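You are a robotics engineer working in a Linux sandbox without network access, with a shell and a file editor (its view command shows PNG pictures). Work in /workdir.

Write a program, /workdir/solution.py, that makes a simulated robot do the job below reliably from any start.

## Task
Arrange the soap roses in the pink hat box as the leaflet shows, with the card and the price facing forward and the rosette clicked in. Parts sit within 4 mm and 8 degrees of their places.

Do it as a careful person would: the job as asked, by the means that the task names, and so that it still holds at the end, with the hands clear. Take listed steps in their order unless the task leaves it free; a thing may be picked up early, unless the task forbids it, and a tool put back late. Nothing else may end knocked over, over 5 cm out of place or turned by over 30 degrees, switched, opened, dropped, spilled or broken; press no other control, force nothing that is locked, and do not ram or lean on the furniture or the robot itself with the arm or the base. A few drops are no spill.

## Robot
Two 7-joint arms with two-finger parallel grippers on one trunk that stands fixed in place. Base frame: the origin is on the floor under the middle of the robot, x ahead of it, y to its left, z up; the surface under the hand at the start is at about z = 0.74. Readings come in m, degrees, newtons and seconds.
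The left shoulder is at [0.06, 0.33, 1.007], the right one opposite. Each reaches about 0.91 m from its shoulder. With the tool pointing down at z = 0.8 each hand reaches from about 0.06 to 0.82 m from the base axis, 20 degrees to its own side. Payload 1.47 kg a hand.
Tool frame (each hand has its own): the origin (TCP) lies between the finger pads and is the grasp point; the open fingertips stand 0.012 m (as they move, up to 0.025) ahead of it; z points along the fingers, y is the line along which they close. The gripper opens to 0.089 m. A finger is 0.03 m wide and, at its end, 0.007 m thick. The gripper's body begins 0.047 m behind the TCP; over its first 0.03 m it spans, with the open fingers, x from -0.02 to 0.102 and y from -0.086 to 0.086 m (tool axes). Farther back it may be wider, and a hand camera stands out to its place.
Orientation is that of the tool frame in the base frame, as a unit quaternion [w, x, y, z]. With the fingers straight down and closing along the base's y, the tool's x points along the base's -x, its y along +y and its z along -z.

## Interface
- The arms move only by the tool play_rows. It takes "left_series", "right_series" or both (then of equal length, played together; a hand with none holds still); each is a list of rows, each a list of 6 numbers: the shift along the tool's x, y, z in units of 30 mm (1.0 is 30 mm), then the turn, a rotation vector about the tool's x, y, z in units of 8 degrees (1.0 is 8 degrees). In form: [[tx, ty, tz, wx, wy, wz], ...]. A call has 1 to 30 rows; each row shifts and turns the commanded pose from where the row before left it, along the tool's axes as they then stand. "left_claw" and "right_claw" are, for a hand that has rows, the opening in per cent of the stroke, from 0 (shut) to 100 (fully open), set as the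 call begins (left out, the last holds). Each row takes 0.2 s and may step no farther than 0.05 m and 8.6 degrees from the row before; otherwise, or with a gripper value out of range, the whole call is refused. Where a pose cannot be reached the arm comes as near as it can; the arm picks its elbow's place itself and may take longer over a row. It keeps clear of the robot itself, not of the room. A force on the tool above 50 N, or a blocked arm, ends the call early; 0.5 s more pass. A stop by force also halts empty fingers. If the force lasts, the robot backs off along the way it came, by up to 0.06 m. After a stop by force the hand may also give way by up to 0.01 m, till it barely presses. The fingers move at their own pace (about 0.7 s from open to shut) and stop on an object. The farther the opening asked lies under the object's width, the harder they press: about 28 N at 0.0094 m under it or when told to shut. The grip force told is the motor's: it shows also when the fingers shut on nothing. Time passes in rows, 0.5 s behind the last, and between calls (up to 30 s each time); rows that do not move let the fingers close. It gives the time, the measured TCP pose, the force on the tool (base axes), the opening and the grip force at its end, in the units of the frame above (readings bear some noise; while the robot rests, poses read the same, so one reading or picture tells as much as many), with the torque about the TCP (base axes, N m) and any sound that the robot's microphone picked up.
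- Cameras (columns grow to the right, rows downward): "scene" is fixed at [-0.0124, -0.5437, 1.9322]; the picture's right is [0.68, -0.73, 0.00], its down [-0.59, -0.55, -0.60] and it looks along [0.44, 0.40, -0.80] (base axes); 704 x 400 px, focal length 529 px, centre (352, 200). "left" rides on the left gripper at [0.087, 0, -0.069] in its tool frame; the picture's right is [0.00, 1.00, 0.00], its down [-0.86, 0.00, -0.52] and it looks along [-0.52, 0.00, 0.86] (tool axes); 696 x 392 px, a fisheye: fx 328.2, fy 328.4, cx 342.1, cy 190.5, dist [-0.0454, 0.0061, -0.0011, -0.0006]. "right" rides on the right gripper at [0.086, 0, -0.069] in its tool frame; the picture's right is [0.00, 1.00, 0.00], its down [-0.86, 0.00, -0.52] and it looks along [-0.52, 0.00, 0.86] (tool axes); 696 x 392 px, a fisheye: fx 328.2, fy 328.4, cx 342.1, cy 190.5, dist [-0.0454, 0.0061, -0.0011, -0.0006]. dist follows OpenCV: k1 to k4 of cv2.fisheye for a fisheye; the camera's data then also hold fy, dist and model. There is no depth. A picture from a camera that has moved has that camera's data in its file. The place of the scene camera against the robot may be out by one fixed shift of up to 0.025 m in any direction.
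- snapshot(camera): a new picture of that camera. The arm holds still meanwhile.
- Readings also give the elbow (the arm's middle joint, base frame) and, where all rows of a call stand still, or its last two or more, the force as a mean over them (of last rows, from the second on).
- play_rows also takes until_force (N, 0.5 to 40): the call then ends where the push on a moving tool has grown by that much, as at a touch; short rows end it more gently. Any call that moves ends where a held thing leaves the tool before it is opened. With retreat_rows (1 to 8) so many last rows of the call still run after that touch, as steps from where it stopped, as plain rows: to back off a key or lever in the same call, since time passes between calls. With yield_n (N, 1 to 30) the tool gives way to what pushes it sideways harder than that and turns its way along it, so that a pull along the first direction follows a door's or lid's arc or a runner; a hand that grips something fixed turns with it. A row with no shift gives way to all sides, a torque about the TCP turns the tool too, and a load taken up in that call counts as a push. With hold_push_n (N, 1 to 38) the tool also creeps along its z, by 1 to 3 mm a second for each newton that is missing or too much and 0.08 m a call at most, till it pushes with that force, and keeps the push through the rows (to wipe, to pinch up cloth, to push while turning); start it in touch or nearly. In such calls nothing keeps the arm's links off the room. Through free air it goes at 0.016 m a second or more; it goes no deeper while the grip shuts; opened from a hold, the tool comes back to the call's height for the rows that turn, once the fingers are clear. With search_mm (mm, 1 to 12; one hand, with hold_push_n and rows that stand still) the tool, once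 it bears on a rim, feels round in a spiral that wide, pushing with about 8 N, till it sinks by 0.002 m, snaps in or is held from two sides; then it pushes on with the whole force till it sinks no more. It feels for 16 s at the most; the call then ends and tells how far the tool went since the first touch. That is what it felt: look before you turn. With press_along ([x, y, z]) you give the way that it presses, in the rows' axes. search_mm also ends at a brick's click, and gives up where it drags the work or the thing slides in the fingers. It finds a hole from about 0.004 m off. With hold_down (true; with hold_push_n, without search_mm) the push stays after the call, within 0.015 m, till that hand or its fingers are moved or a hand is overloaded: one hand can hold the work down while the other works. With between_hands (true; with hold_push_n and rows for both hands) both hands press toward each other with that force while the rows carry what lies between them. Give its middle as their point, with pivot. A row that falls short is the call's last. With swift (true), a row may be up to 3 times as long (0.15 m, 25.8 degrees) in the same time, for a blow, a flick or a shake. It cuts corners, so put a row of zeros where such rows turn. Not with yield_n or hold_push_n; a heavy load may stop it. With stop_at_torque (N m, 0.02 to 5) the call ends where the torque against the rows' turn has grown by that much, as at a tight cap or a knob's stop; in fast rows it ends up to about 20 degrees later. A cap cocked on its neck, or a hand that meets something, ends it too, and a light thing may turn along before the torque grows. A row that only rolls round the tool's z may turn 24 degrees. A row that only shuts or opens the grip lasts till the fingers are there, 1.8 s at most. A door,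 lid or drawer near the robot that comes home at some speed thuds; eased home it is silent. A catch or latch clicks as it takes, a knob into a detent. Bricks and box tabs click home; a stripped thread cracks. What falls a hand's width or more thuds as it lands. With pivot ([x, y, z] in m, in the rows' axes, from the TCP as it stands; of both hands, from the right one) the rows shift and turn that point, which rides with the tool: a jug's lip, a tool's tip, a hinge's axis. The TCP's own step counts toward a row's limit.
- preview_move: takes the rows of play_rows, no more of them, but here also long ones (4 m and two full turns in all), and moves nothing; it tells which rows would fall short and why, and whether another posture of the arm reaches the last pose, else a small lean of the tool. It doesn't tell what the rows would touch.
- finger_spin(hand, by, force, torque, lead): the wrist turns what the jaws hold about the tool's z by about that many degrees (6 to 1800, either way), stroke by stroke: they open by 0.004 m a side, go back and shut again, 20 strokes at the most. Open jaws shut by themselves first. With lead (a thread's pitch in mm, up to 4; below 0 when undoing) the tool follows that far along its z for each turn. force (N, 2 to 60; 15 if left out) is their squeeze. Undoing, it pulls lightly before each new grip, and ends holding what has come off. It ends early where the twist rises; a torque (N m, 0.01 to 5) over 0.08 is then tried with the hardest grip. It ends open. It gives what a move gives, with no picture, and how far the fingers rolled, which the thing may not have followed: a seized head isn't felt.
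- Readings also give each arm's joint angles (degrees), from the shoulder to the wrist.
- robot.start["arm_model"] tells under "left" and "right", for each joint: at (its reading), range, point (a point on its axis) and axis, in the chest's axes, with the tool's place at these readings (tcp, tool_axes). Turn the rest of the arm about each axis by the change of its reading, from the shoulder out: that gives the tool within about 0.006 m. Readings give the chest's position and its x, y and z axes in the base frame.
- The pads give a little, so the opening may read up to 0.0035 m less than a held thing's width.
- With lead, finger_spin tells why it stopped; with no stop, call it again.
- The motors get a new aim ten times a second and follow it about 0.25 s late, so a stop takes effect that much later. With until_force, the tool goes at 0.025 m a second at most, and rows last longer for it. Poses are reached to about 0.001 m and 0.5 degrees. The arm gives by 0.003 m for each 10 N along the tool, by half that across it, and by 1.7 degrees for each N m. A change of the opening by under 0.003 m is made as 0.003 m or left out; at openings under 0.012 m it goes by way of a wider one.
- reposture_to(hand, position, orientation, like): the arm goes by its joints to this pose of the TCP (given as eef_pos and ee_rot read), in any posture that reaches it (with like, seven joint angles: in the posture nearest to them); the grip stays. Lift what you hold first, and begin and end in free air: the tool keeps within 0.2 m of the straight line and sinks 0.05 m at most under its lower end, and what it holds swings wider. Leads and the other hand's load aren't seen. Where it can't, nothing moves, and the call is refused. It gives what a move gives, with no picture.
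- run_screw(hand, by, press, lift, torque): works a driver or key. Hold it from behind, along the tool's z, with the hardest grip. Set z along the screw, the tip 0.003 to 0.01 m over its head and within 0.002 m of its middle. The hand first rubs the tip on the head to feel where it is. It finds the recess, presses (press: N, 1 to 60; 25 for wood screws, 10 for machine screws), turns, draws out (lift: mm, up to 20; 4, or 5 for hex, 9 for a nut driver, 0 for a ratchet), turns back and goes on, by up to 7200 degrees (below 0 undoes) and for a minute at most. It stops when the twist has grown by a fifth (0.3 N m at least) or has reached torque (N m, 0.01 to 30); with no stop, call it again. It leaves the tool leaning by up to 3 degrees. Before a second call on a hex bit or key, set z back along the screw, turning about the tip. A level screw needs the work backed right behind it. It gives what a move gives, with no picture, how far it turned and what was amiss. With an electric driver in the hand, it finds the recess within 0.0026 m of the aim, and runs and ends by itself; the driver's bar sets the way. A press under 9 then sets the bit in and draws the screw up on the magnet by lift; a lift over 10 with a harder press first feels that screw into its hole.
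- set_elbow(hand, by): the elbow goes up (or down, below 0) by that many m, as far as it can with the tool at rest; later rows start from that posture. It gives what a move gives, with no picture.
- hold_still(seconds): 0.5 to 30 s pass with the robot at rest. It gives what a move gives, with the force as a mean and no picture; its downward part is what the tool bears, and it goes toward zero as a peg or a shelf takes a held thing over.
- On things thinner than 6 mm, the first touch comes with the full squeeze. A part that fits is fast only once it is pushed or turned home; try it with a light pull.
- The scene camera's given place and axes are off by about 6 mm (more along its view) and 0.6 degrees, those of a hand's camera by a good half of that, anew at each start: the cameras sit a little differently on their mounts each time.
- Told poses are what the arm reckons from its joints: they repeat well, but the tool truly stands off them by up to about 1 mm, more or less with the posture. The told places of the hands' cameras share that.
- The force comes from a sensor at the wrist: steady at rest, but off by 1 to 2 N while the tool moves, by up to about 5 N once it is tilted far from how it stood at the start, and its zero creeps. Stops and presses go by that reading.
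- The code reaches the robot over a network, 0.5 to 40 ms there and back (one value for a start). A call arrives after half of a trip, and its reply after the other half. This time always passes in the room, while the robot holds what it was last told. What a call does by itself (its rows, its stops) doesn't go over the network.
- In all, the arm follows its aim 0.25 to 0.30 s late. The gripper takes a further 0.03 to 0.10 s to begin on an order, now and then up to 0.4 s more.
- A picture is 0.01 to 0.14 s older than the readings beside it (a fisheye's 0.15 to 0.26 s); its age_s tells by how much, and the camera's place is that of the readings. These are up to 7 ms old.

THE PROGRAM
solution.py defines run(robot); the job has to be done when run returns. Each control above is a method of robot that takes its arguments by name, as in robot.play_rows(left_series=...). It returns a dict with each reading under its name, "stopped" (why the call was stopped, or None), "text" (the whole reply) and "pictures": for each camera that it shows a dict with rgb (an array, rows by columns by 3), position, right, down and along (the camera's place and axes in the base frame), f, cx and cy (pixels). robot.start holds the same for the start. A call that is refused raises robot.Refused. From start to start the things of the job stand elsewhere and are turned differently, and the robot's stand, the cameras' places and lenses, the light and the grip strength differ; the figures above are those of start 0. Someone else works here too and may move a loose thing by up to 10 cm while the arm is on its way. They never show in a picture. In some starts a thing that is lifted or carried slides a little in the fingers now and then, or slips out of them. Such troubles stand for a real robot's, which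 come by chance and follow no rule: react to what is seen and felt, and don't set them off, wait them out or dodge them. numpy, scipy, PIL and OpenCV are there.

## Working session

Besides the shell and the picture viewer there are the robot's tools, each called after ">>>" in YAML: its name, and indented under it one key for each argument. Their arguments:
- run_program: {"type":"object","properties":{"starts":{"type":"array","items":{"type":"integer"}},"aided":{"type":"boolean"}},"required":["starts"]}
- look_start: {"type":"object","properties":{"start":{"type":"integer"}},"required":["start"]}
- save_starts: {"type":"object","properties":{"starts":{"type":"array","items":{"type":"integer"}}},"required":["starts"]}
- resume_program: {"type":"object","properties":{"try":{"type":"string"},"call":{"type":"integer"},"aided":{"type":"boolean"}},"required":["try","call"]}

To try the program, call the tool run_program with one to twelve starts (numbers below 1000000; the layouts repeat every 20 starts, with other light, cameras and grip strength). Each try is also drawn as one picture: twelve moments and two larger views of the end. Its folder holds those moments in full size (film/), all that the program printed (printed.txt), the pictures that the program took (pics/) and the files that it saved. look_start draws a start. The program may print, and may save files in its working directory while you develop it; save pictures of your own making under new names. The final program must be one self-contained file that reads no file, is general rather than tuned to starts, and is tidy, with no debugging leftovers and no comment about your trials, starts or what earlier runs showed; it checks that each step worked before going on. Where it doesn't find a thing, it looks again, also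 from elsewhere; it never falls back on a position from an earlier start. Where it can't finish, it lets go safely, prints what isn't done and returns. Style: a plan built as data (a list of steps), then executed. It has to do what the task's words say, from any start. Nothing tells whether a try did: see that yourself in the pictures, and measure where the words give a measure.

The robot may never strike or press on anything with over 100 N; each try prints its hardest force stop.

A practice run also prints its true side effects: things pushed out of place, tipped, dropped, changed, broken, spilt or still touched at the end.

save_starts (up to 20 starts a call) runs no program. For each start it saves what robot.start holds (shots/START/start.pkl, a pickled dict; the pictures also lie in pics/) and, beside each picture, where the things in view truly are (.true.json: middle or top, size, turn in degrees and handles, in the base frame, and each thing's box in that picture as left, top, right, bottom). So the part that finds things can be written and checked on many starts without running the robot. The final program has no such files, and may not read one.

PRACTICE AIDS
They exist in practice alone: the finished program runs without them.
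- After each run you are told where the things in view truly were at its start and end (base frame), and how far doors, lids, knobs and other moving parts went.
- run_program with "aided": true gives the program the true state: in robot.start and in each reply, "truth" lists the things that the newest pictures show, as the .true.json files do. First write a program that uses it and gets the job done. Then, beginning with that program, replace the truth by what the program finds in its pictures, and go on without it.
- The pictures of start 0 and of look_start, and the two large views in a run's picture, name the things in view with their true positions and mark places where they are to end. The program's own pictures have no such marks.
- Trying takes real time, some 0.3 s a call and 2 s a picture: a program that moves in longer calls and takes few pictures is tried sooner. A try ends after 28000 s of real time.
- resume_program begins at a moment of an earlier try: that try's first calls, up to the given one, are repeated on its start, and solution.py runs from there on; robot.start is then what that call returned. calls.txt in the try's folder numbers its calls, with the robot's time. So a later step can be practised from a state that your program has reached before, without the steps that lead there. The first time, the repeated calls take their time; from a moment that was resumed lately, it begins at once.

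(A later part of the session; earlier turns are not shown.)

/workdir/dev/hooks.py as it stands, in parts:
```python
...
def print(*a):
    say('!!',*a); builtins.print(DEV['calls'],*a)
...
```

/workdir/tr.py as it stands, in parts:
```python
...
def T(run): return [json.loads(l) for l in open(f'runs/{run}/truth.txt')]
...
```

```bash
cd /workdir && cat tr.py ed.py mk.py lg.sh fake.py; python - <<'E'
from tr import T
import numpy as np
for run in ('023_start53','023_start56'):
    tr=T(run)
    print(run,len(tr))
    last={}
    for c,t,th in tr:
        for x in th:
            if 'red' in x['name'] or 'rose' in x['name'] and x['centre'][2]>.85:
                if .855<x['centre'][2]<.866:
                    key=x['name']; v=(x.get('tilt'),x.get('yaw'),tuple(np.round(np.array(x['centre'])*1000).astype(int)))
                    if last.get(key)!=v: print(c,round(t),key,v); last[key]=v
print(th[0])
E
```

```text
import json,sys,glob,collections,numpy as np
def T(run): return [json.loads(l) for l in open(f'runs/{run}/truth.txt')]
if __name__=='__main__':
    for f in sorted(glob.glob('runs/02[01]_*')):
        L=T(f[5:]); h=collections.defaultdict(list)
        for n,t,tr in L:
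            for k in tr:
                if 'rose' in k['name'] and k.get('tilt',0)<20 and k['centre'][2]<.87:
                    key=(round(k['centre'][2],3),); h[key].append((k.get('tilt',0),round(k['centre'][0],2),round(k['centre'][1],2)))
        print(f[5:],{k[0]:dict(collections.Counter(x[0] for x in set(v))) for k,v in sorted(h.items()) if len(v)>8})
def sub(p,*pairs):
    s=open(p).read()
    for a,b in zip(pairs[::2],pairs[1::2]):
        assert a in s,(p,a)
        s=s.replace(a,b)
    open(p,'w').write(s)
def between(p,a,b,new):
    s=open(p).read(); i=s.index(a); j=s.index(b,i) if b else len(s)
    open(p,'w').write(s[:i]+new+s[j:])
import sys
from dv import src
s=src().rstrip()+'\n'
if 'final' not in sys.argv:
    s+=open('dev/hooks.py').read()
    for f in sys.argv[1:]: s+='\n'+(open(f).read() if f.endswith('.py') else f)+'\n'
open('solution.py','w').write(s); compile(s,'solution.py','exec'); print(len(s.splitlines()),'lines')
#!/bin/bash
# lg.sh run start [from] [to]
grep -v "^   [a-z]" runs/$1_start$2/log.txt | awk -v a=${3:-0} -v b=${4:-99999} '{n=substr($1,2)+0; if ($1 !~ /^\[/ || (n>=a && n<=b)) print}' | sed -e 's/stopped in row [0-9]* (\([a-z]*\) hand): the force on the tool changed.*got/touch/' -e 's/np.float64//g; s/array//g; s/  */ /g' | cut -c1-250
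"""Offline kinematic dry run of the planner on logged surveys."""
from dv import *
import sys,time,traceback
exec(src())
class Fake:
    class Refused(Exception): pass
    def __init__(s,start):
        s.start=start; s.st={k:v for k,v in start.items() if k.startswith(('left_','right_'))}; s.n=0; s.swings=0
        s.K={h:Kinematics(start['arm_model'][h],np.array(start['chest position'])) for h in ('left','right')}
    def T(s,h):
        w,*v=s.st[h+'_ee_rot']; return frame(s.st[h+'_eef_pos'],Rotation.from_quat([*v,w]).as_matrix())
    def put(s,h,T,q):
        x,y,z,w=Rotation.from_matrix(T[:3,:3]).as_quat(); s.st.update({h+'_eef_pos':T[:3,3],h+'_ee_rot':[w,x,y,z],h+'_joint angles':np.degrees(q)})
    def reply(s): s.n+=1; return dict(s.st,stopped=None,heard='snap')
    def reposture_to(s,hand,position,orientation,like):
        w,*v=orientation; s.put(hand,frame(position,Rotation.from_quat([*v,w]).as_matrix()),np.radians(like)); s.swings+=1; return s.reply()
    def hold_still(s,seconds): return s.reply()
    def play_rows(s,**a):
        for h in ('left','right'):
            if h+'_series' in a:
                T=s.T(h); q=np.radians(s.st[h+'_joint angles']); assert len(a[h+'_series'])<=30
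                for r in np.array(a[h+'_series'],float):
                    T=nudged(T,np.r_[r[:3]*.03,np.radians(r[3:]*8)]); qq,ok=s.K[h].follow(T[None],q[None],steps=8); q=qq[0]
                if not ok[0]: print('   row falls short',h,T[:3,3],np.degrees(q).round())
                s.put(h,T,q)
                if h+'_claw' in a:
                    w=a[h+'_claw']/100*STROKE; s.st[h+'_grip_width']=s.felt if s.felt and w<s.felt else w
        return s.reply()
    felt=0
def setup(s):
    L,P,box,ris=calibrated(s,globals(),('survey',))
    robot=Fake(L['start']); job=Job(robot,[st.place for st in PLAN if st.place])
    job.box=Thing('box',box); job.scene.things=[job.box]; job.take_stock(P); job.scene.learn_heights(P)
    return robot,job,P
def dry(s,verbose=False):
    robot,job,P=setup(s); t0=time.time()
    Arm.look=lambda self:(robot.reply(),robot.reply())
    job.measure_box=lambda *a:(job.box.pose,0,0)
    job.locate=job.orient=job.align=job.verify=job.track_box=lambda *a,**k:5
    co=job.close_on
    def close_on(arm,thing,grip,*a,**k):
        robot.felt=np.mean(grip.feels)
        try: return co(arm,thing,grip,*a,**k)
        finally: robot.felt=0
    job.close_on=close_on
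    pt=job.plan_transfer; out=[]
    def plan_transfer(place,things):
        r=pt(place,things)
        out.append('NONE' if r is None else '%s%s%s:%.1f'%(r.arm.name[0],r.grip.part[0].upper(),'D'*(r.grip.sits is None and not r.thing.upright)+'T'*(r.grip.sits is not None and r.grip.opened>.03),r.cost)); return r
    job.plan_transfer=plan_transfer
    job.finish()
    if abs(wrap(180-azimuth(job.box.pose[:3,0])))>40 and 'turn' not in sys.argv: job.move_box(frame(job.box.at,turn(Z,180)))
    for st in PLAN[1:]:
        try: st.action(job,*[st.place] if st.place else [])
        except Mishap as e:
            print('  ',s,st.name,e,[ (t.at.round(2),t.pose[:3,2].round(1)) for t in job.scene.things if st.place and not t.place and (t.kind,t.colour)==(st.place.kind,st.place.colour)][:2])
            for arm in job.arms:
                if arm.load: job.scene.things.remove(arm.load); arm.load=None
                robot.put(arm.name,arm.rest,arm.kinematics.solve(arm.rest)[0][0]); arm.read(robot.reply()); arm.aim=arm.pose
    print(s,' '.join(out),'calls',robot.n,'swings',robot.swings,'%.0fs'%(time.time()-t0),flush=True)
    return job
if __name__=='__main__':
    for s in map(int,filter(str.isdigit,sys.argv[1:])): dry(s)
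023_start53 893
367 494 cream soap rose (4, -67.0, (np.int64(694), np.int64(12), np.int64(856)))
404 555 pink soap rose (4, -172.0, (np.int64(684), np.int64(60), np.int64(856)))
442 620 pink soap rose (4, -112.0, (np.int64(672), np.int64(-34), np.int64(856)))
508 726 cream soap rose (3, -7.0, (np.int64(628), np.int64(-58), np.int64(857)))
547 789 pink soap rose (3, 174.0, (np.int64(598), np.int64(100), np.int64(856)))
582 846 pink soap rose (3, 52.0, (np.int64(578), np.int64(-51), np.int64(856)))
620 906 cream soap rose (4, 53.0, (np.int64(553), np.int64(77), np.int64(857)))
660 974 cream soap rose (5, 53.0, (np.int64(540), np.int64(-18), np.int64(856)))
730 1090 red soap rose (5, -82.0, (np.int64(644), np.int64(44), np.int64(861)))
731 1091 red soap rose (6, -82.0, (np.int64(645), np.int64(45), np.int64(861)))
732 1093 red soap rose (7, -82.0, (np.int64(645), np.int64(45), np.int64(861)))
759 1138 red soap rose (8, -88.0, (np.int64(647), np.int64(41), np.int64(861)))
759 1138 red soap rose (6, -48.0, (np.int64(640), np.int64(-3), np.int64(861)))
760 1138 red soap rose (9, -91.0, (np.int64(647), np.int64(40), np.int64(861)))
760 1138 red soap rose (7, -48.0, (np.int64(640), np.int64(-4), np.int64(861)))
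761 1140 red soap rose (8, -91.0, (np.int64(647), np.int64(40), np.int64(861)))
761 1140 red soap rose (7, -48.0, (np.int64(640), np.int64(-4), np.int64(861)))
762 1141 red soap rose (8, -91.0, (np.int64(647), np.int64(40), np.int64(861)))
762 1141 red soap rose (7, -48.0, (np.int64(640), np.int64(-4), np.int64(861)))
763 1142 red soap rose (8, -91.0, (np.int64(647), np.int64(40), np.int64(861)))
763 1142 red soap rose (7, -48.0, (np.int64(640), np.int64(-4), np.int64(861)))
764 1142 red soap rose (8, -91.0, (np.int64(647), np.int64(40), np.int64(861)))
764 1142 red soap rose (7, -48.0, (np.int64(640), np.int64(-4), np.int64(861)))
765 1145 red soap rose (8, -91.0, (np.int64(647), np.int64(40), np.int64(861)))
765 1145 red soap rose (7, -48.0, (np.int64(640), np.int64(-4), np.int64(861)))
766 1146 red soap rose (8, -91.0, (np.int64(647), np.int64(40), np.int64(861)))
766 1146 red soap rose (7, -48.0, (np.int64(640), np.int64(-4), np.int64(861)))
767 1147 red soap rose (8, -91.0, (np.int64(647), np.int64(40), np.int64(861)))
767 1147 red soap rose (7, -48.0, (np.int64(640), np.int64(-4), np.int64(861)))
768 1147 red soap rose (8, -91.0, (np.int64(647), np.int64(40), np.int64(861)))
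768 1147 red soap rose (7, -48.0, (np.int64(640), np.int64(-4), np.int64(861)))
769 1148 red soap rose (8, -91.0, (np.int64(647), np.int64(40), np.int64(861)))
769 1148 red soap rose (7, -48.0, (np.int64(640), np.int64(-4), np.int64(861)))
770 1149 red soap rose (8, -91.0, (np.int64(647), np.int64(40), np.int64(861)))
770 1149 red soap rose (7, -48.0, (np.int64(640), np.int64(-4), np.int64(861)))
771 1150 red soap rose (8, -91.0, (np.int64(647), np.int64(40), np.int64(861)))
771 1150 red soap rose (7, -48.0, (np.int64(640), np.int64(-4), np.int64(861)))
772 1150 red soap rose (8, -91.0, (np.int64(647), np.int64(40), np.int64(861)))
772 1150 red soap rose (7, -48.0, (np.int64(640), np.int64(-4), np.int64(861)))
773 1151 red soap rose (8, -91.0, (np.int64(647), np.int64(40), np.int64(861)))
773 1151 red soap rose (7, -48.0, (np.int64(640), np.int64(-4), np.int64(861)))
774 1154 red soap rose (8, -91.0, (np.int64(647), np.int64(40), np.int64(861)))
774 1154 red soap rose (7, -48.0, (np.int64(640), np.int64(-4), np.int64(861)))
775 1156 red soap rose (8, -91.0, (np.int64(647), np.int64(40), np.int64(861)))
775 1156 red soap rose (7, -48.0, (np.int64(640), np.int64(-4), np.int64(861)))
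776 1157 red soap rose (8, -91.0, (np.int64(647), np.int64(40), np.int64(861)))
776 1157 red soap rose (7, -48.0, (np.int64(640), np.int64(-4), np.int64(861)))
777 1158 red soap rose (8, -91.0, (np.int64(647), np.int64(40), np.int64(861)))
777 1158 red soap rose (7, -48.0, (np.int64(640), np.int64(-4), np.int64(861)))
778 1162 red soap rose (8, -91.0, (np.int64(647), np.int64(40), np.int64(861)))
778 1162 red soap rose (7, -48.0, (np.int64(640), np.int64(-4), np.int64(861)))
779 1163 red soap rose (8, -91.0, (np.int64(647), np.int64(40), np.int64(861)))
779 1163 red soap rose (7, -48.0, (np.int64(640), np.int64(-4), np.int64(861)))
780 1163 red soap rose (8, -91.0, (np.int64(647), np.int64(40), np.int64(861)))
780 1163 red soap rose (7, -48.0, (np.int64(640), np.int64(-4), np.int64(861)))
781 1166 red soap rose (8, -91.0, (np.int64(647), np.int64(40), np.int64(861)))
781 1166 red soap rose (7, -48.0, (np.int64(640), np.int64(-4), np.int64(861)))
782 1167 red soap rose (8, -91.0, (np.int64(647), np.int64(40), np.int64(861)))
782 1167 red soap rose (7, -48.0, (np.int64(640), np.int64(-4), np.int64(861)))
783 1167 red soap rose (8, -91.0, (np.int64(647), np.int64(40), np.int64(861)))
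783 1167 red soap rose (7, -48.0, (np.int64(640), np.int64(-4), np.int64(861)))
784 1171 red soap rose (8, -91.0, (np.int64(647), np.int64(40), np.int64(861)))
784 1171 red soap rose (7, -48.0, (np.int64(640), np.int64(-4), np.int64(861)))
785 1177 red soap rose (4, -141.0, (np.int64(602), np.int64(65), np.int64(861)))
785 1177 red soap rose (8, -91.0, (np.int64(647), np.int64(43), np.int64(861)))
785 1177 red soap rose (7, -49.0, (np.int64(640), np.int64(-1), np.int64(861)))
786 1178 red soap rose (3, -141.0, (np.int64(601), np.int64(65), np.int64(861)))
786 1178 red soap rose (9, -91.0, (np.int64(646), np.int64(43), np.int64(861)))
786 1178 red soap rose (7, -50.0, (np.int64(640), np.int64(0), np.int64(861)))
787 1179 red soap rose (4, -141.0, (np.int64(601), np.int64(65), np.int64(861)))
787 1179 red soap rose (8, -91.0, (np.int64(646), np.int64(43), np.int64(861)))
787 1179 red soap rose (7, -50.0, (np.int64(640), np.int64(0), np.int64(861)))
788 1180 red soap rose (4, -141.0, (np.int64(601), np.int64(65), np.int64(862)))
788 1180 red soap rose (8, -91.0, (np.int64(646), np.int64(43), np.int64(861)))
788 1180 red soap rose (7, -50.0, (np.int64(640), np.int64(0), np.int64(861)))
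789 1181 red soap rose (4, -141.0, (np.int64(601), np.int64(65), np.int64(862)))
789 1181 red soap rose (8, -91.0, (np.int64(646), np.int64(43), np.int64(861)))
789 1181 red soap rose (7, -50.0, (np.int64(640), np.int64(0), np.int64(861)))
790 1181 red soap rose (4, -141.0, (np.int64(601), np.int64(65), np.int64(862)))
790 1181 red soap rose (8, -91.0, (np.int64(646), np.int64(43), np.int64(861)))
790 1181 red soap rose (7, -50.0, (np.int64(640), np.int64(0), np.int64(861)))
791 1186 red soap rose (4, -141.0, (np.int64(601), np.int64(65), np.int64(862)))
791 1186 red soap rose (8, -91.0, (np.int64(646), np.int64(43), np.int64(861)))
791 1186 red soap rose (7, -50.0, (np.int64(640), np.int64(0), np.int64(861)))
792 1186 red soap rose (4, -141.0, (np.int64(601), np.int64(65), np.int64(862)))
792 1186 red soap rose (8, -91.0, (np.int64(646), np.int64(43), np.int64(861)))
792 1186 red soap rose (7, -50.0, (np.int64(640), np.int64(0), np.int64(861)))
793 1186 red soap rose (4, -141.0, (np.int64(601), np.int64(65), np.int64(862)))
793 1186 red soap rose (8, -91.0, (np.int64(646), np.int64(43), np.int64(861)))
793 1186 red soap rose (7, -50.0, (np.int64(640), np.int64(0), np.int64(861)))
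794 1189 red soap rose (4, -141.0, (np.int64(601), np.int64(65), np.int64(862)))
794 1189 red soap rose (8, -91.0, (np.int64(646), np.int64(43), np.int64(861)))
794 1189 red soap rose (7, -50.0, (np.int64(640), np.int64(0), np.int64(861)))
795 1190 red soap rose (4, -141.0, (np.int64(601), np.int64(65), np.int64(862)))
795 1190 red soap rose (8, -91.0, (np.int64(646), np.int64(43), np.int64(861)))
795 1190 red soap rose (7, -50.0, (np.int64(640), np.int64(0), np.int64(861)))
796 1191 red soap rose (4, -141.0, (np.int64(601), np.int64(65), np.int64(862)))
796 1191 red soap rose (8, -91.0, (np.int64(646), np.int64(43), np.int64(861)))
796 1191 red soap rose (7, -50.0, (np.int64(640), np.int64(0), np.int64(861)))
797 1191 red soap rose (4, -141.0, (np.int64(601), np.int64(65), np.int64(862)))
797 1191 red soap rose (8, -91.0, (np.int64(646), np.int64(43), np.int64(861)))
797 1191 red soap rose (7, -50.0, (np.int64(640), np.int64(0), np.int64(861)))
798 1192 red soap rose (4, -141.0, (np.int64(601), np.int64(65), np.int64(862)))
798 1192 red soap rose (8, -91.0, (np.int64(646), np.int64(43), np.int64(861)))
798 1192 red soap rose (7, -50.0, (np.int64(640), np.int64(0), np.int64(861)))
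799 1195 red soap rose (4, -141.0, (np.int64(601), np.int64(65), np.int64(862)))
799 1195 red soap rose (8, -91.0, (np.int64(646), np.int64(43), np.int64(861)))
799 1195 red soap rose (7, -50.0, (np.int64(640), np.int64(0), np.int64(861)))
800 1196 red soap rose (4, -141.0, (np.int64(601), np.int64(65), np.int64(862)))
800 1196 red soap rose (8, -91.0, (np.int64(646), np.int64(43), np.int64(861)))
800 1196 red soap rose (7, -50.0, (np.int64(640), np.int64(0), np.int64(861)))
801 1197 red soap rose (4, -141.0, (np.int64(601), np.int64(65), np.int64(862)))
801 1197 red soap rose (8, -91.0, (np.int64(646), np.int64(43), np.int64(861)))
801 1197 red soap rose (7, -50.0, (np.int64(640), np.int64(0), np.int64(861)))
802 1200 red soap rose (4, -141.0, (np.int64(601), np.int64(65), np.int64(862)))
802 1200 red soap rose (8, -91.0, (np.int64(646), np.int64(43), np.int64(861)))
802 1200 red soap rose (7, -50.0, (np.int64(640), np.int64(0), np.int64(861)))
803 1202 red soap rose (4, -141.0, (np.int64(601), np.int64(65), np.int64(862)))
803 1202 red soap rose (8, -91.0, (np.int64(646), np.int64(43), np.int64(861)))
803 1202 red soap rose (7, -50.0, (np.int64(640), np.int64(0), np.int64(861)))
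804 1203 red soap rose (4, -141.0, (np.int64(601), np.int64(65), np.int64(862)))
804 1203 red soap rose (8, -91.0, (np.int64(646), np.int64(43), np.int64(861)))
804 1203 red soap rose (7, -50.0, (np.int64(640), np.int64(0), np.int64(861)))
< truncated lines 217-1228 >
...(669), np.int64(39), np.int64(861)))
953 1472 red soap rose (8, 83.0, (np.int64(622), np.int64(-25), np.int64(861)))
953 1472 red soap rose (8, -111.0, (np.int64(623), np.int64(53), np.int64(861)))
953 1472 red soap rose (8, -96.0, (np.int64(669), np.int64(39), np.int64(861)))
954 1473 red soap rose (8, 83.0, (np.int64(622), np.int64(-25), np.int64(861)))
954 1473 red soap rose (8, -111.0, (np.int64(623), np.int64(53), np.int64(861)))
954 1473 red soap rose (8, -96.0, (np.int64(669), np.int64(39), np.int64(861)))
955 1473 red soap rose (8, 83.0, (np.int64(622), np.int64(-25), np.int64(861)))
955 1473 red soap rose (8, -111.0, (np.int64(623), np.int64(53), np.int64(861)))
955 1473 red soap rose (8, -96.0, (np.int64(669), np.int64(39), np.int64(861)))
956 1475 red soap rose (8, 83.0, (np.int64(622), np.int64(-25), np.int64(861)))
956 1475 red soap rose (8, -111.0, (np.int64(623), np.int64(53), np.int64(861)))
956 1475 red soap rose (8, -96.0, (np.int64(669), np.int64(39), np.int64(861)))
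957 1476 red soap rose (8, 83.0, (np.int64(622), np.int64(-25), np.int64(861)))
957 1476 red soap rose (8, -111.0, (np.int64(623), np.int64(53), np.int64(861)))
957 1476 red soap rose (8, -96.0, (np.int64(669), np.int64(39), np.int64(861)))
958 1476 red soap rose (8, 83.0, (np.int64(622), np.int64(-25), np.int64(861)))
958 1476 red soap rose (8, -111.0, (np.int64(623), np.int64(53), np.int64(861)))
958 1476 red soap rose (8, -96.0, (np.int64(669), np.int64(39), np.int64(861)))
959 1478 red soap rose (8, 83.0, (np.int64(622), np.int64(-25), np.int64(861)))
959 1478 red soap rose (8, -111.0, (np.int64(623), np.int64(53), np.int64(861)))
959 1478 red soap rose (8, -96.0, (np.int64(669), np.int64(39), np.int64(861)))
960 1479 red soap rose (8, 83.0, (np.int64(622), np.int64(-25), np.int64(861)))
960 1479 red soap rose (8, -111.0, (np.int64(623), np.int64(53), np.int64(861)))
960 1479 red soap rose (8, -96.0, (np.int64(669), np.int64(39), np.int64(861)))
961 1480 red soap rose (8, 83.0, (np.int64(622), np.int64(-25), np.int64(861)))
961 1480 red soap rose (8, -111.0, (np.int64(623), np.int64(53), np.int64(861)))
961 1480 red soap rose (8, -96.0, (np.int64(669), np.int64(39), np.int64(861)))
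962 1480 red soap rose (8, 83.0, (np.int64(622), np.int64(-25), np.int64(861)))
962 1480 red soap rose (8, -111.0, (np.int64(623), np.int64(53), np.int64(861)))
962 1480 red soap rose (8, -96.0, (np.int64(669), np.int64(39), np.int64(861)))
963 1481 red soap rose (8, 83.0, (np.int64(622), np.int64(-25), np.int64(861)))
963 1481 red soap rose (8, -111.0, (np.int64(623), np.int64(53), np.int64(861)))
963 1481 red soap rose (8, -96.0, (np.int64(669), np.int64(39), np.int64(861)))
964 1484 red soap rose (8, 83.0, (np.int64(622), np.int64(-25), np.int64(861)))
964 1484 red soap rose (8, -111.0, (np.int64(623), np.int64(53), np.int64(861)))
964 1484 red soap rose (8, -96.0, (np.int64(669), np.int64(39), np.int64(861)))
965 1485 red soap rose (8, 83.0, (np.int64(622), np.int64(-25), np.int64(861)))
965 1485 red soap rose (8, -111.0, (np.int64(623), np.int64(53), np.int64(861)))
965 1485 red soap rose (8, -96.0, (np.int64(669), np.int64(39), np.int64(861)))
966 1485 red soap rose (8, 83.0, (np.int64(622), np.int64(-25), np.int64(861)))
966 1485 red soap rose (8, -111.0, (np.int64(623), np.int64(53), np.int64(861)))
966 1485 red soap rose (8, -96.0, (np.int64(669), np.int64(39), np.int64(861)))
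967 1486 red soap rose (8, 83.0, (np.int64(622), np.int64(-25), np.int64(861)))
967 1486 red soap rose (8, -111.0, (np.int64(623), np.int64(53), np.int64(861)))
967 1486 red soap rose (8, -96.0, (np.int64(669), np.int64(39), np.int64(861)))
968 1487 red soap rose (8, 83.0, (np.int64(622), np.int64(-25), np.int64(861)))
968 1487 red soap rose (8, -111.0, (np.int64(623), np.int64(53), np.int64(861)))
968 1487 red soap rose (8, -96.0, (np.int64(669), np.int64(39), np.int64(861)))
969 1487 red soap rose (8, 83.0, (np.int64(622), np.int64(-25), np.int64(861)))
969 1487 red soap rose (8, -111.0, (np.int64(623), np.int64(53), np.int64(861)))
969 1487 red soap rose (8, -96.0, (np.int64(669), np.int64(39), np.int64(861)))
970 1490 red soap rose (8, 83.0, (np.int64(622), np.int64(-25), np.int64(861)))
970 1490 red soap rose (8, -111.0, (np.int64(623), np.int64(53), np.int64(861)))
970 1490 red soap rose (8, -96.0, (np.int64(669), np.int64(39), np.int64(861)))
971 1491 red soap rose (8, 83.0, (np.int64(622), np.int64(-25), np.int64(861)))
971 1491 red soap rose (8, -111.0, (np.int64(623), np.int64(53), np.int64(861)))
971 1491 red soap rose (8, -96.0, (np.int64(669), np.int64(39), np.int64(861)))
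972 1491 red soap rose (8, 83.0, (np.int64(622), np.int64(-25), np.int64(861)))
972 1491 red soap rose (8, -111.0, (np.int64(623), np.int64(53), np.int64(861)))
972 1491 red soap rose (8, -96.0, (np.int64(669), np.int64(39), np.int64(861)))
973 1492 red soap rose (8, 83.0, (np.int64(622), np.int64(-25), np.int64(861)))
973 1492 red soap rose (8, -111.0, (np.int64(623), np.int64(53), np.int64(861)))
973 1492 red soap rose (8, -96.0, (np.int64(669), np.int64(39), np.int64(861)))
974 1494 red soap rose (8, 83.0, (np.int64(622), np.int64(-25), np.int64(861)))
974 1494 red soap rose (8, -111.0, (np.int64(623), np.int64(53), np.int64(861)))
974 1494 red soap rose (8, -96.0, (np.int64(669), np.int64(39), np.int64(861)))
975 1494 red soap rose (8, 83.0, (np.int64(622), np.int64(-25), np.int64(861)))
975 1494 red soap rose (8, -111.0, (np.int64(623), np.int64(53), np.int64(861)))
975 1494 red soap rose (8, -96.0, (np.int64(669), np.int64(39), np.int64(861)))
976 1496 red soap rose (8, 83.0, (np.int64(622), np.int64(-25), np.int64(861)))
976 1496 red soap rose (8, -111.0, (np.int64(623), np.int64(53), np.int64(861)))
976 1496 red soap rose (8, -96.0, (np.int64(669), np.int64(39), np.int64(861)))
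977 1497 red soap rose (8, 83.0, (np.int64(622), np.int64(-25), np.int64(861)))
977 1497 red soap rose (8, -111.0, (np.int64(623), np.int64(53), np.int64(861)))
977 1497 red soap rose (8, -96.0, (np.int64(669), np.int64(39), np.int64(861)))
978 1497 red soap rose (8, 83.0, (np.int64(622), np.int64(-25), np.int64(861)))
978 1497 red soap rose (8, -111.0, (np.int64(623), np.int64(53), np.int64(861)))
978 1497 red soap rose (8, -96.0, (np.int64(669), np.int64(39), np.int64(861)))
979 1498 red soap rose (8, 83.0, (np.int64(622), np.int64(-25), np.int64(861)))
979 1498 red soap rose (8, -111.0, (np.int64(623), np.int64(53), np.int64(861)))
979 1498 red soap rose (8, -96.0, (np.int64(669), np.int64(39), np.int64(861)))
980 1499 red soap rose (8, 83.0, (np.int64(622), np.int64(-25), np.int64(861)))
980 1499 red soap rose (8, -111.0, (np.int64(623), np.int64(53), np.int64(861)))
980 1499 red soap rose (8, -96.0, (np.int64(669), np.int64(39), np.int64(861)))
981 1499 red soap rose (8, 83.0, (np.int64(622), np.int64(-25), np.int64(861)))
981 1499 red soap rose (8, -111.0, (np.int64(623), np.int64(53), np.int64(861)))
981 1499 red soap rose (8, -96.0, (np.int64(669), np.int64(39), np.int64(861)))
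982 1502 red soap rose (8, 83.0, (np.int64(622), np.int64(-25), np.int64(861)))
982 1502 red soap rose (8, -111.0, (np.int64(623), np.int64(53), np.int64(861)))
982 1502 red soap rose (8, -96.0, (np.int64(669), np.int64(39), np.int64(861)))
983 1504 red soap rose (8, 83.0, (np.int64(622), np.int64(-25), np.int64(861)))
983 1504 red soap rose (8, -111.0, (np.int64(623), np.int64(53), np.int64(861)))
983 1504 red soap rose (8, -96.0, (np.int64(669), np.int64(39), np.int64(861)))
984 1505 red soap rose (8, 83.0, (np.int64(622), np.int64(-25), np.int64(861)))
984 1505 red soap rose (8, -111.0, (np.int64(623), np.int64(53), np.int64(861)))
984 1505 red soap rose (8, -96.0, (np.int64(669), np.int64(39), np.int64(861)))
985 1505 red soap rose (8, 83.0, (np.int64(622), np.int64(-25), np.int64(861)))
985 1505 red soap rose (8, -111.0, (np.int64(623), np.int64(53), np.int64(861)))
985 1505 red soap rose (8, -96.0, (np.int64(669), np.int64(39), np.int64(861)))
986 1506 red soap rose (8, 83.0, (np.int64(622), np.int64(-25), np.int64(861)))
986 1506 red soap rose (8, -111.0, (np.int64(623), np.int64(53), np.int64(861)))
986 1506 red soap rose (8, -96.0, (np.int64(669), np.int64(39), np.int64(861)))
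987 1507 red soap rose (8, 83.0, (np.int64(622), np.int64(-25), np.int64(861)))
987 1507 red soap rose (8, -111.0, (np.int64(623), np.int64(53), np.int64(861)))
987 1507 red soap rose (8, -96.0, (np.int64(669), np.int64(39), np.int64(861)))
988 1507 red soap rose (8, 83.0, (np.int64(622), np.int64(-25), np.int64(861)))
988 1507 red soap rose (8, -111.0, (np.int64(623), np.int64(53), np.int64(861)))
988 1507 red soap rose (8, -96.0, (np.int64(669), np.int64(39), np.int64(861)))
989 1509 red soap rose (8, 83.0, (np.int64(622), np.int64(-25), np.int64(861)))
989 1509 red soap rose (8, -111.0, (np.int64(623), np.int64(53), np.int64(861)))
989 1509 red soap rose (8, -96.0, (np.int64(669), np.int64(39), np.int64(861)))
990 1510 red soap rose (8, 83.0, (np.int64(622), np.int64(-25), np.int64(861)))
990 1510 red soap rose (8, -111.0, (np.int64(623), np.int64(53), np.int64(861)))
990 1510 red soap rose (8, -96.0, (np.int64(669), np.int64(39), np.int64(861)))
991 1510 red soap rose (8, 83.0, (np.int64(622), np.int64(-25), np.int64(861)))
991 1510 red soap rose (8, -111.0, (np.int64(623), np.int64(53), np.int64(861)))
991 1510 red soap rose (8, -96.0, (np.int64(669), np.int64(39), np.int64(861)))
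992 1512 red soap rose (8, 83.0, (np.int64(622), np.int64(-25), np.int64(861)))
992 1512 red soap rose (8, -111.0, (np.int64(623), np.int64(53), np.int64(861)))
992 1512 red soap rose (8, -96.0, (np.int64(669), np.int64(39), np.int64(861)))
993 1512 red soap rose (8, 83.0, (np.int64(622), np.int64(-25), np.int64(861)))
993 1512 red soap rose (8, -111.0, (np.int64(623), np.int64(53), np.int64(861)))
993 1512 red soap rose (8, -96.0, (np.int64(669), np.int64(39), np.int64(861)))
994 1512 red soap rose (8, 83.0, (np.int64(622), np.int64(-25), np.int64(861)))
994 1512 red soap rose (8, -111.0, (np.int64(623), np.int64(53), np.int64(861)))
994 1512 red soap rose (8, -96.0, (np.int64(669), np.int64(39), np.int64(861)))
995 1515 red soap rose (8, 83.0, (np.int64(622), np.int64(-25), np.int64(861)))
995 1515 red soap rose (8, -111.0, (np.int64(623), np.int64(53), np.int64(861)))
995 1515 red soap rose (8, -96.0, (np.int64(669), np.int64(39), np.int64(861)))
996 1516 red soap rose (8, 83.0, (np.int64(622), np.int64(-25), np.int64(861)))
996 1516 red soap rose (8, -111.0, (np.int64(623), np.int64(53), np.int64(861)))
996 1516 red soap rose (8, -96.0, (np.int64(669), np.int64(39), np.int64(861)))
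997 1516 red soap rose (8, 83.0, (np.int64(622), np.int64(-25), np.int64(861)))
997 1516 red soap rose (8, -111.0, (np.int64(623), np.int64(53), np.int64(861)))
997 1516 red soap rose (8, -96.0, (np.int64(669), np.int64(39), np.int64(861)))
998 1517 red soap rose (8, 83.0, (np.int64(622), np.int64(-25), np.int64(861)))
998 1517 red soap rose (8, -111.0, (np.int64(623), np.int64(53), np.int64(861)))
998 1517 red soap rose (8, -96.0, (np.int64(669), np.int64(39), np.int64(861)))
999 1518 red soap rose (8, 83.0, (np.int64(622), np.int64(-25), np.int64(861)))
999 1518 red soap rose (8, -111.0, (np.int64(623), np.int64(53), np.int64(861)))
999 1518 red soap rose (8, -96.0, (np.int64(669), np.int64(39), np.int64(861)))
1000 1518 red soap rose (8, 83.0, (np.int64(622), np.int64(-25), np.int64(861)))
1000 1518 red soap rose (8, -111.0, (np.int64(623), np.int64(53), np.int64(861)))
1000 1518 red soap rose (8, -96.0, (np.int64(669), np.int64(39), np.int64(861)))
1001 1523 red soap rose (8, 83.0, (np.int64(622), np.int64(-25), np.int64(861)))
1001 1523 red soap rose (8, -111.0, (np.int64(623), np.int64(53), np.int64(861)))
1001 1523 red soap rose (8, -96.0, (np.int64(669), np.int64(39), np.int64(861)))
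1002 1525 red soap rose (8, 83.0, (np.int64(622), np.int64(-25), np.int64(861)))
1002 1525 red soap rose (8, -111.0, (np.int64(623), np.int64(53), np.int64(861)))
1002 1525 red soap rose (8, -96.0, (np.int64(669), np.int64(39), np.int64(861)))
1003 1526 red soap rose (8, 83.0, (np.int64(622), np.int64(-25), np.int64(861)))
1003 1526 red soap rose (8, -111.0, (np.int64(623), np.int64(53), np.int64(861)))
1003 1526 red soap rose (8, -96.0, (np.int64(669), np.int64(39), np.int64(861)))
1004 1526 red soap rose (8, 83.0, (np.int64(622), np.int64(-25), np.int64(861)))
1004 1526 red soap rose (8, -111.0, (np.int64(623), np.int64(53), np.int64(861)))
1004 1526 red soap rose (8, -96.0, (np.int64(669), np.int64(39), np.int64(861)))
1005 1528 red soap rose (8, 83.0, (np.int64(622), np.int64(-25), np.int64(861)))
1005 1528 red soap rose (8, -111.0, (np.int64(623), np.int64(53), np.int64(861)))
1005 1528 red soap rose (8, -96.0, (np.int64(669), np.int64(39), np.int64(861)))
1006 1529 red soap rose (8, 83.0, (np.int64(622), np.int64(-25), np.int64(861)))
1006 1529 red soap rose (8, -111.0, (np.int64(623), np.int64(53), np.int64(861)))
1006 1529 red soap rose (8, -96.0, (np.int64(669), np.int64(39), np.int64(861)))
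1007 1529 red soap rose (8, 83.0, (np.int64(622), np.int64(-25), np.int64(861)))
1007 1529 red soap rose (8, -111.0, (np.int64(623), np.int64(53), np.int64(861)))
1007 1529 red soap rose (8, -96.0, (np.int64(669), np.int64(39), np.int64(861)))
1008 1530 red soap rose (8, 83.0, (np.int64(622), np.int64(-25), np.int64(861)))
1008 1530 red soap rose (8, -111.0, (np.int64(623), np.int64(53), np.int64(861)))
1008 1530 red soap rose (8, -96.0, (np.int64(669), np.int64(39), np.int64(861)))
1009 1531 red soap rose (8, 83.0, (np.int64(622), np.int64(-25), np.int64(861)))
1009 1531 red soap rose (8, -111.0, (np.int64(623), np.int64(53), np.int64(861)))
1009 1531 red soap rose (8, -96.0, (np.int64(669), np.int64(39), np.int64(861)))
1010 1532 red soap rose (8, 83.0, (np.int64(622), np.int64(-25), np.int64(861)))
1010 1532 red soap rose (8, -111.0, (np.int64(623), np.int64(53), np.int64(861)))
1010 1532 red soap rose (8, -96.0, (np.int64(669), np.int64(39), np.int64(861)))
1011 1532 red soap rose (8, 83.0, (np.int64(622), np.int64(-25), np.int64(861)))
1011 1532 red soap rose (8, -111.0, (np.int64(623), np.int64(53), np.int64(861)))
1011 1532 red soap rose (8, -96.0, (np.int64(669), np.int64(39), np.int64(861)))
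1012 1535 red soap rose (8, 83.0, (np.int64(622), np.int64(-25), np.int64(861)))
1012 1535 red soap rose (8, -111.0, (np.int64(623), np.int64(53), np.int64(861)))
1012 1535 red soap rose (8, -96.0, (np.int64(669), np.int64(39), np.int64(861)))
1013 1537 red soap rose (8, 83.0, (np.int64(622), np.int64(-25), np.int64(861)))
1013 1537 red soap rose (8, -111.0, (np.int64(623), np.int64(53), np.int64(861)))
1013 1537 red soap rose (8, -96.0, (np.int64(669), np.int64(39), np.int64(861)))
{'name': 'pink hat box', 'centre': [0.63, 0.014, 0.781], 'size': [0.197, 0.211, 0.082], 'yaw': -91.0, 'tilt': 0, 'foot_top_z': [0.74, 0.822]}
```

```bash
cd /workdir && cat > t5.py <<'E'
from tr import T
import numpy as np,sys,glob
for f in sys.argv[1:]:
  for run in sorted(glob.glob(f'runs/{f}*')):
    try: tr=T(run[5:])
    except: continue
    hist={}; ris=None
    for c,t,th in tr:
        for x in th:
            if 'riser' in x['name']: ris=x
        for x in th:
            if 'red' in x['name'] and .858<x['centre'][2]<.864 and ris and ris['centre'][2]>.83:
                d=(np.array(x['centre'])-ris['centre'])[:2]*1000
                a=np.degrees(np.arctan2(d[1],d[0]))-ris['yaw']; k=int(round((a-90)/72))%5
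                h=np.radians(ris['yaw']+90+72*k); e=np.array([np.cos(h),np.sin(h)]); off=(d@e-36,d@[-e[1],e[0]])
                H=hist.setdefault(k,[])
                if not H or H[-1][1]!=x['tilt'] or 0: H.append((round(t),x['tilt'],tuple(np.round(off,1).tolist())))
                hist[k,'end']=(round(t),x['tilt'],tuple(np.round(off,1).tolist()),x['size'],x.get('foot_top_z'))
    print(run,ris and ris['yaw'])
    for k in range(5):
        if k in hist: print('  ',k,[(a,b) for a,b,c in hist[k][:7]],hist[k][0][2],'END',hist[k,'end'])
E
python t5.py 021 023
```

```text
runs/021_start44 -85.0
   1 [(924, 2), (993, 8), (998, 9), (1003, 8), (1065, 6), (1066, 8), (1066, 5)] (-7.0, -20.3) END (1327, 8, (-8.4, -17.2), [0.04, 0.039, 0.082], [0.818, 0.905])
   2 [(1068, 5), (1069, 6), (1070, 7), (1072, 6)] (-4.1, -22.9) END (1072, 6, (-3.1, -23.7), [0.04, 0.039, 0.082], [0.817, 0.905])
runs/021_start45 53.0
runs/021_start47 -85.0
   1 [(884, 8)] (-2.6, -22.5) END (1235, 8, (-2.0, -22.9), [0.04, 0.039, 0.082], [0.817, 0.906])
runs/021_start48 -24.0
runs/021_start49 -12.0
   3 [(990, 3), (992, 8)] (-4.3, 22.0) END (1215, 8, (-1.7, 23.0), [0.04, 0.039, 0.082], [0.817, 0.906])
   4 [(924, 8), (990, 9), (992, 8)] (-1.4, 23.5) END (1215, 8, (-2.5, 22.6), [0.04, 0.039, 0.082], [0.817, 0.906])
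runs/021_start51 127.0
runs/023_start52 128.0
   0 [(1520, 5), (1522, 7), (1640, 8), (1643, 9), (1644, 8)] (-3.4, 21.7) END (1654, 8, (-2.4, 21.9), [0.04, 0.039, 0.082], [0.817, 0.905])
   1 [(1394, 4), (1460, 8), (1460, 9), (1461, 8), (1520, 9), (1521, 8), (1643, 11)] (-3.4, 22.2) END (1654, 8, (-1.6, 21.5), [0.04, 0.039, 0.082], [0.817, 0.906])
   2 [(1314, 4), (1315, 6), (1316, 7), (1394, 8), (1520, 9), (1521, 8), (1643, 11)] (-3.4, 21.8) END (1654, 8, (-1.3, 20.8), [0.04, 0.039, 0.082], [0.817, 0.906])
   4 [(1460, 4), (1460, 3), (1461, 4), (1520, 8), (1643, 9), (1644, 8)] (-3.7, -22.8) END (1654, 8, (-2.0, -21.7), [0.04, 0.039, 0.082], [0.817, 0.906])
runs/023_start53 -97.0
   0 [(1090, 5), (1091, 6), (1093, 7), (1138, 8), (1138, 6), (1138, 9), (1140, 8)] (-4.1, 22.7) END (1362, 8, (-1.1, -21.9), [0.04, 0.039, 0.082], [0.817, 0.906])
   2 [(1177, 4), (1178, 3), (1179, 4), (1236, 8), (1304, 4), (1304, 8), (1305, 5)] (-3.6, -23.1) END (1362, 8, (-2.2, -24.5), [0.04, 0.039, 0.082], [0.817, 0.905])
   3 [(1350, 8)] (-2.6, -24.3) END (1362, 8, (-2.6, -24.3), [0.04, 0.039, 0.082], [0.817, 0.906])
   4 [(1138, 7)] (-2.8, 24.1) END (1171, 7, (-2.8, 24.1), [0.04, 0.039, 0.082], [0.818, 0.905])
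runs/023_start54 -96.0
   0 [(1779, 5)] (-3.5, 23.3) END (1856, 5, (-3.3, -23.7), [0.04, 0.039, 0.082], [0.818, 0.904])
   1 [(1778, 4), (1855, 7), (1936, 8), (2186, 7)] (-4.7, -22.6) END (2196, 7, (-2.6, -23.4), [0.04, 0.039, 0.082], [0.817, 0.906])
   2 [(2137, 8), (2183, 9), (2184, 8)] (-1.9, 24.7) END (2196, 8, (-2.2, 23.7), [0.04, 0.039, 0.082], [0.817, 0.905])
   3 [(1936, 4), (1938, 8), (2011, 9), (2011, 5), (2012, 6), (2013, 8), (2137, 9)] (-3.7, 22.5) END (2196, 8, (-2.3, 24.4), [0.04, 0.039, 0.082], [0.817, 0.906])
   4 [(1855, 4), (1857, 7), (2012, 8), (2012, 7), (2013, 8), (2013, 7), (2014, 8)] (-3.2, 22.2) END (2196, 8, (-0.6, 22.1), [0.04, 0.039, 0.082], [0.817, 0.905])
runs/023_start56 -91.0
   0 [(1019, 6), (1085, 8)] (-3.4, 23.6) END (1143, 8, (-2.0, 24.0), [0.04, 0.039, 0.082], [0.817, 0.906])
   1 [(1020, 7), (1149, 8), (1355, 9), (1357, 8)] (-2.6, -23.4) END (1537, 8, (-1.6, -23.1), [0.04, 0.039, 0.082], [0.817, 0.906])
   2 [(1149, 6), (1151, 8)] (-2.5, -23.3) END (1537, 8, (-2.1, -23.3), [0.04, 0.039, 0.082], [0.817, 0.906])
   3 [(1218, 6), (1219, 7), (1220, 8)] (-2.4, 22.3) END (1537, 8, (-2.2, 23.9), [0.04, 0.039, 0.082], [0.817, 0.906])
```

```bash
cd /workdir && sed -i "s/(a-90)/(a+90)/; s/ris\['yaw'\]+90+72/ris['yaw']-90+72/; s/,x\['size'\],x.get('foot_top_z'))/)/" t5.py && python t5.py 023 021_start44 021_start47 021_start49
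```

```text
runs/023_start52 128.0
   0 [(1314, 4), (1315, 6), (1316, 7), (1394, 8), (1520, 9), (1521, 8), (1643, 11)] (3.2, -1.5) END (1654, 8, (4.3, -3.6))
   1 [(1460, 4), (1460, 3), (1461, 4), (1520, 8), (1643, 9), (1644, 8)] (3.6, 0.5) END (1654, 8, (4.2, 2.4))
   3 [(1520, 5), (1522, 7), (1640, 8), (1643, 9), (1644, 8)] (3.2, -1.6) END (1654, 8, (4.1, -2.0))
   4 [(1394, 4), (1460, 8), (1460, 9), (1461, 8), (1520, 9), (1521, 8), (1643, 11)] (3.4, -1.2) END (1654, 8, (4.5, -2.8))
runs/023_start53 -97.0
   0 [(1304, 4), (1305, 5), (1306, 7), (1350, 8)] (3.3, -0.2) END (1362, 8, (5.3, 0.0))
   2 [(1138, 6), (1138, 7), (1236, 8)] (4.4, 0.7) END (1362, 8, (5.1, 2.8))
   3 [(1090, 5), (1091, 6), (1093, 7), (1138, 8), (1138, 9), (1140, 8), (1178, 9)] (3.1, -0.4) END (1362, 8, (4.1, -3.9))
   4 [(1177, 4), (1178, 3), (1179, 4), (1236, 8)] (3.8, 0.4) END (1362, 8, (5.8, 0.0))
runs/023_start54 -96.0
   0 [(2011, 5), (2012, 6), (2013, 8), (2183, 9), (2184, 8)] (4.1, 0.5) END (2196, 8, (5.3, -0.7))
   1 [(1936, 4), (1938, 8), (2011, 9), (2012, 8), (2137, 9), (2138, 8), (2183, 9)] (3.3, -0.8) END (2196, 8, (5.6, -0.1))
   2 [(1855, 4), (1856, 5), (1857, 7), (2137, 8), (2138, 7), (2139, 8)] (3.6, -1.4) END (2196, 8, (5.6, -2.9))
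   3 [(1778, 4), (1779, 5), (1855, 7), (1936, 8), (2186, 7)] (2.6, 0.1) END (2196, 7, (4.8, 0.7))
runs/023_start56 -91.0
   1 [(1218, 6), (1219, 7), (1220, 8)] (4.3, -1.7) END (1537, 8, (5.4, -0.5))
   3 [(1019, 6), (1020, 7), (1085, 8), (1355, 9), (1357, 8)] (4.2, -0.1) END (1537, 8, (5.4, 1.6))
   4 [(1149, 6), (1151, 8)] (4.8, 0.8) END (1537, 8, (5.1, 1.0))
runs/021_start44 -85.0
   3 [(924, 2), (993, 8), (998, 9), (1003, 8), (1069, 9), (1079, 8)] (-0.7, 0.6) END (1327, 8, (-3.6, 2.3))
   4 [(1065, 6), (1066, 5), (1069, 6), (1070, 7), (1072, 6), (1073, 7)] (3.2, -0.4) END (1083, 7, (5.2, -0.1))
runs/021_start47 -85.0
   3 [(884, 8)] (4.3, 1.4) END (1235, 8, (5.0, 1.5))
runs/021_start49 -12.0
   1 [(990, 3), (992, 8)] (2.6, -0.8) END (1215, 8, (5.3, -1.6))
   2 [(924, 8), (990, 9), (992, 8)] (5.8, -1.3) END (1215, 8, (4.4, -1.4))
```

```bash
cd /workdir && ls start0 start0/pics runs/023_start56 | head -30; ls runs/023_start56/film | head -20; cat start0/pics/000_scene.json | head -c 600
```

```text
runs/023_start56:
calls.txt
film
film.png
fit_0149_1.jpg
fit_0149_1.pkl
fit_0161_2.jpg
fit_0161_2.pkl
fit_0178_3.jpg
fit_0178_3.pkl
fit_0188_4.jpg
fit_0188_4.pkl
fit_0204_5.jpg
fit_0204_5.pkl
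fit_0215_6.jpg
fit_0215_6.pkl
fit_0228_7.jpg
fit_0228_7.pkl
fit_0239_8.jpg
fit_0239_8.pkl
fit_0247_9.jpg
fit_0247_9.pkl
fit_0259_10.jpg
fit_0259_10.pkl
fit_0281_11.jpg
fit_0281_11.pkl
fit_0287_12.jpg
fit_0287_12.pkl
fit_0296_13.jpg
fit_0296_13.pkl
00_0s.png
01_58s.png
02_98s.png
03_160s.png
04_261s.png
05_365s.png
06_560s.png
07_734s.png
08_908s.png
09_1120s.png
10_1312s.png
11_1537s.png
{"position": [-0.0124, -0.5437, 1.9322], "right": [0.6789, -0.7342, 0.0], "down": [-0.5894, -0.545, -0.5962], "along": [0.4378, 0.4048, -0.8028], "f": 529.1, "cx": 352.0, "cy": 200.0, "age_s": 0.059}
```

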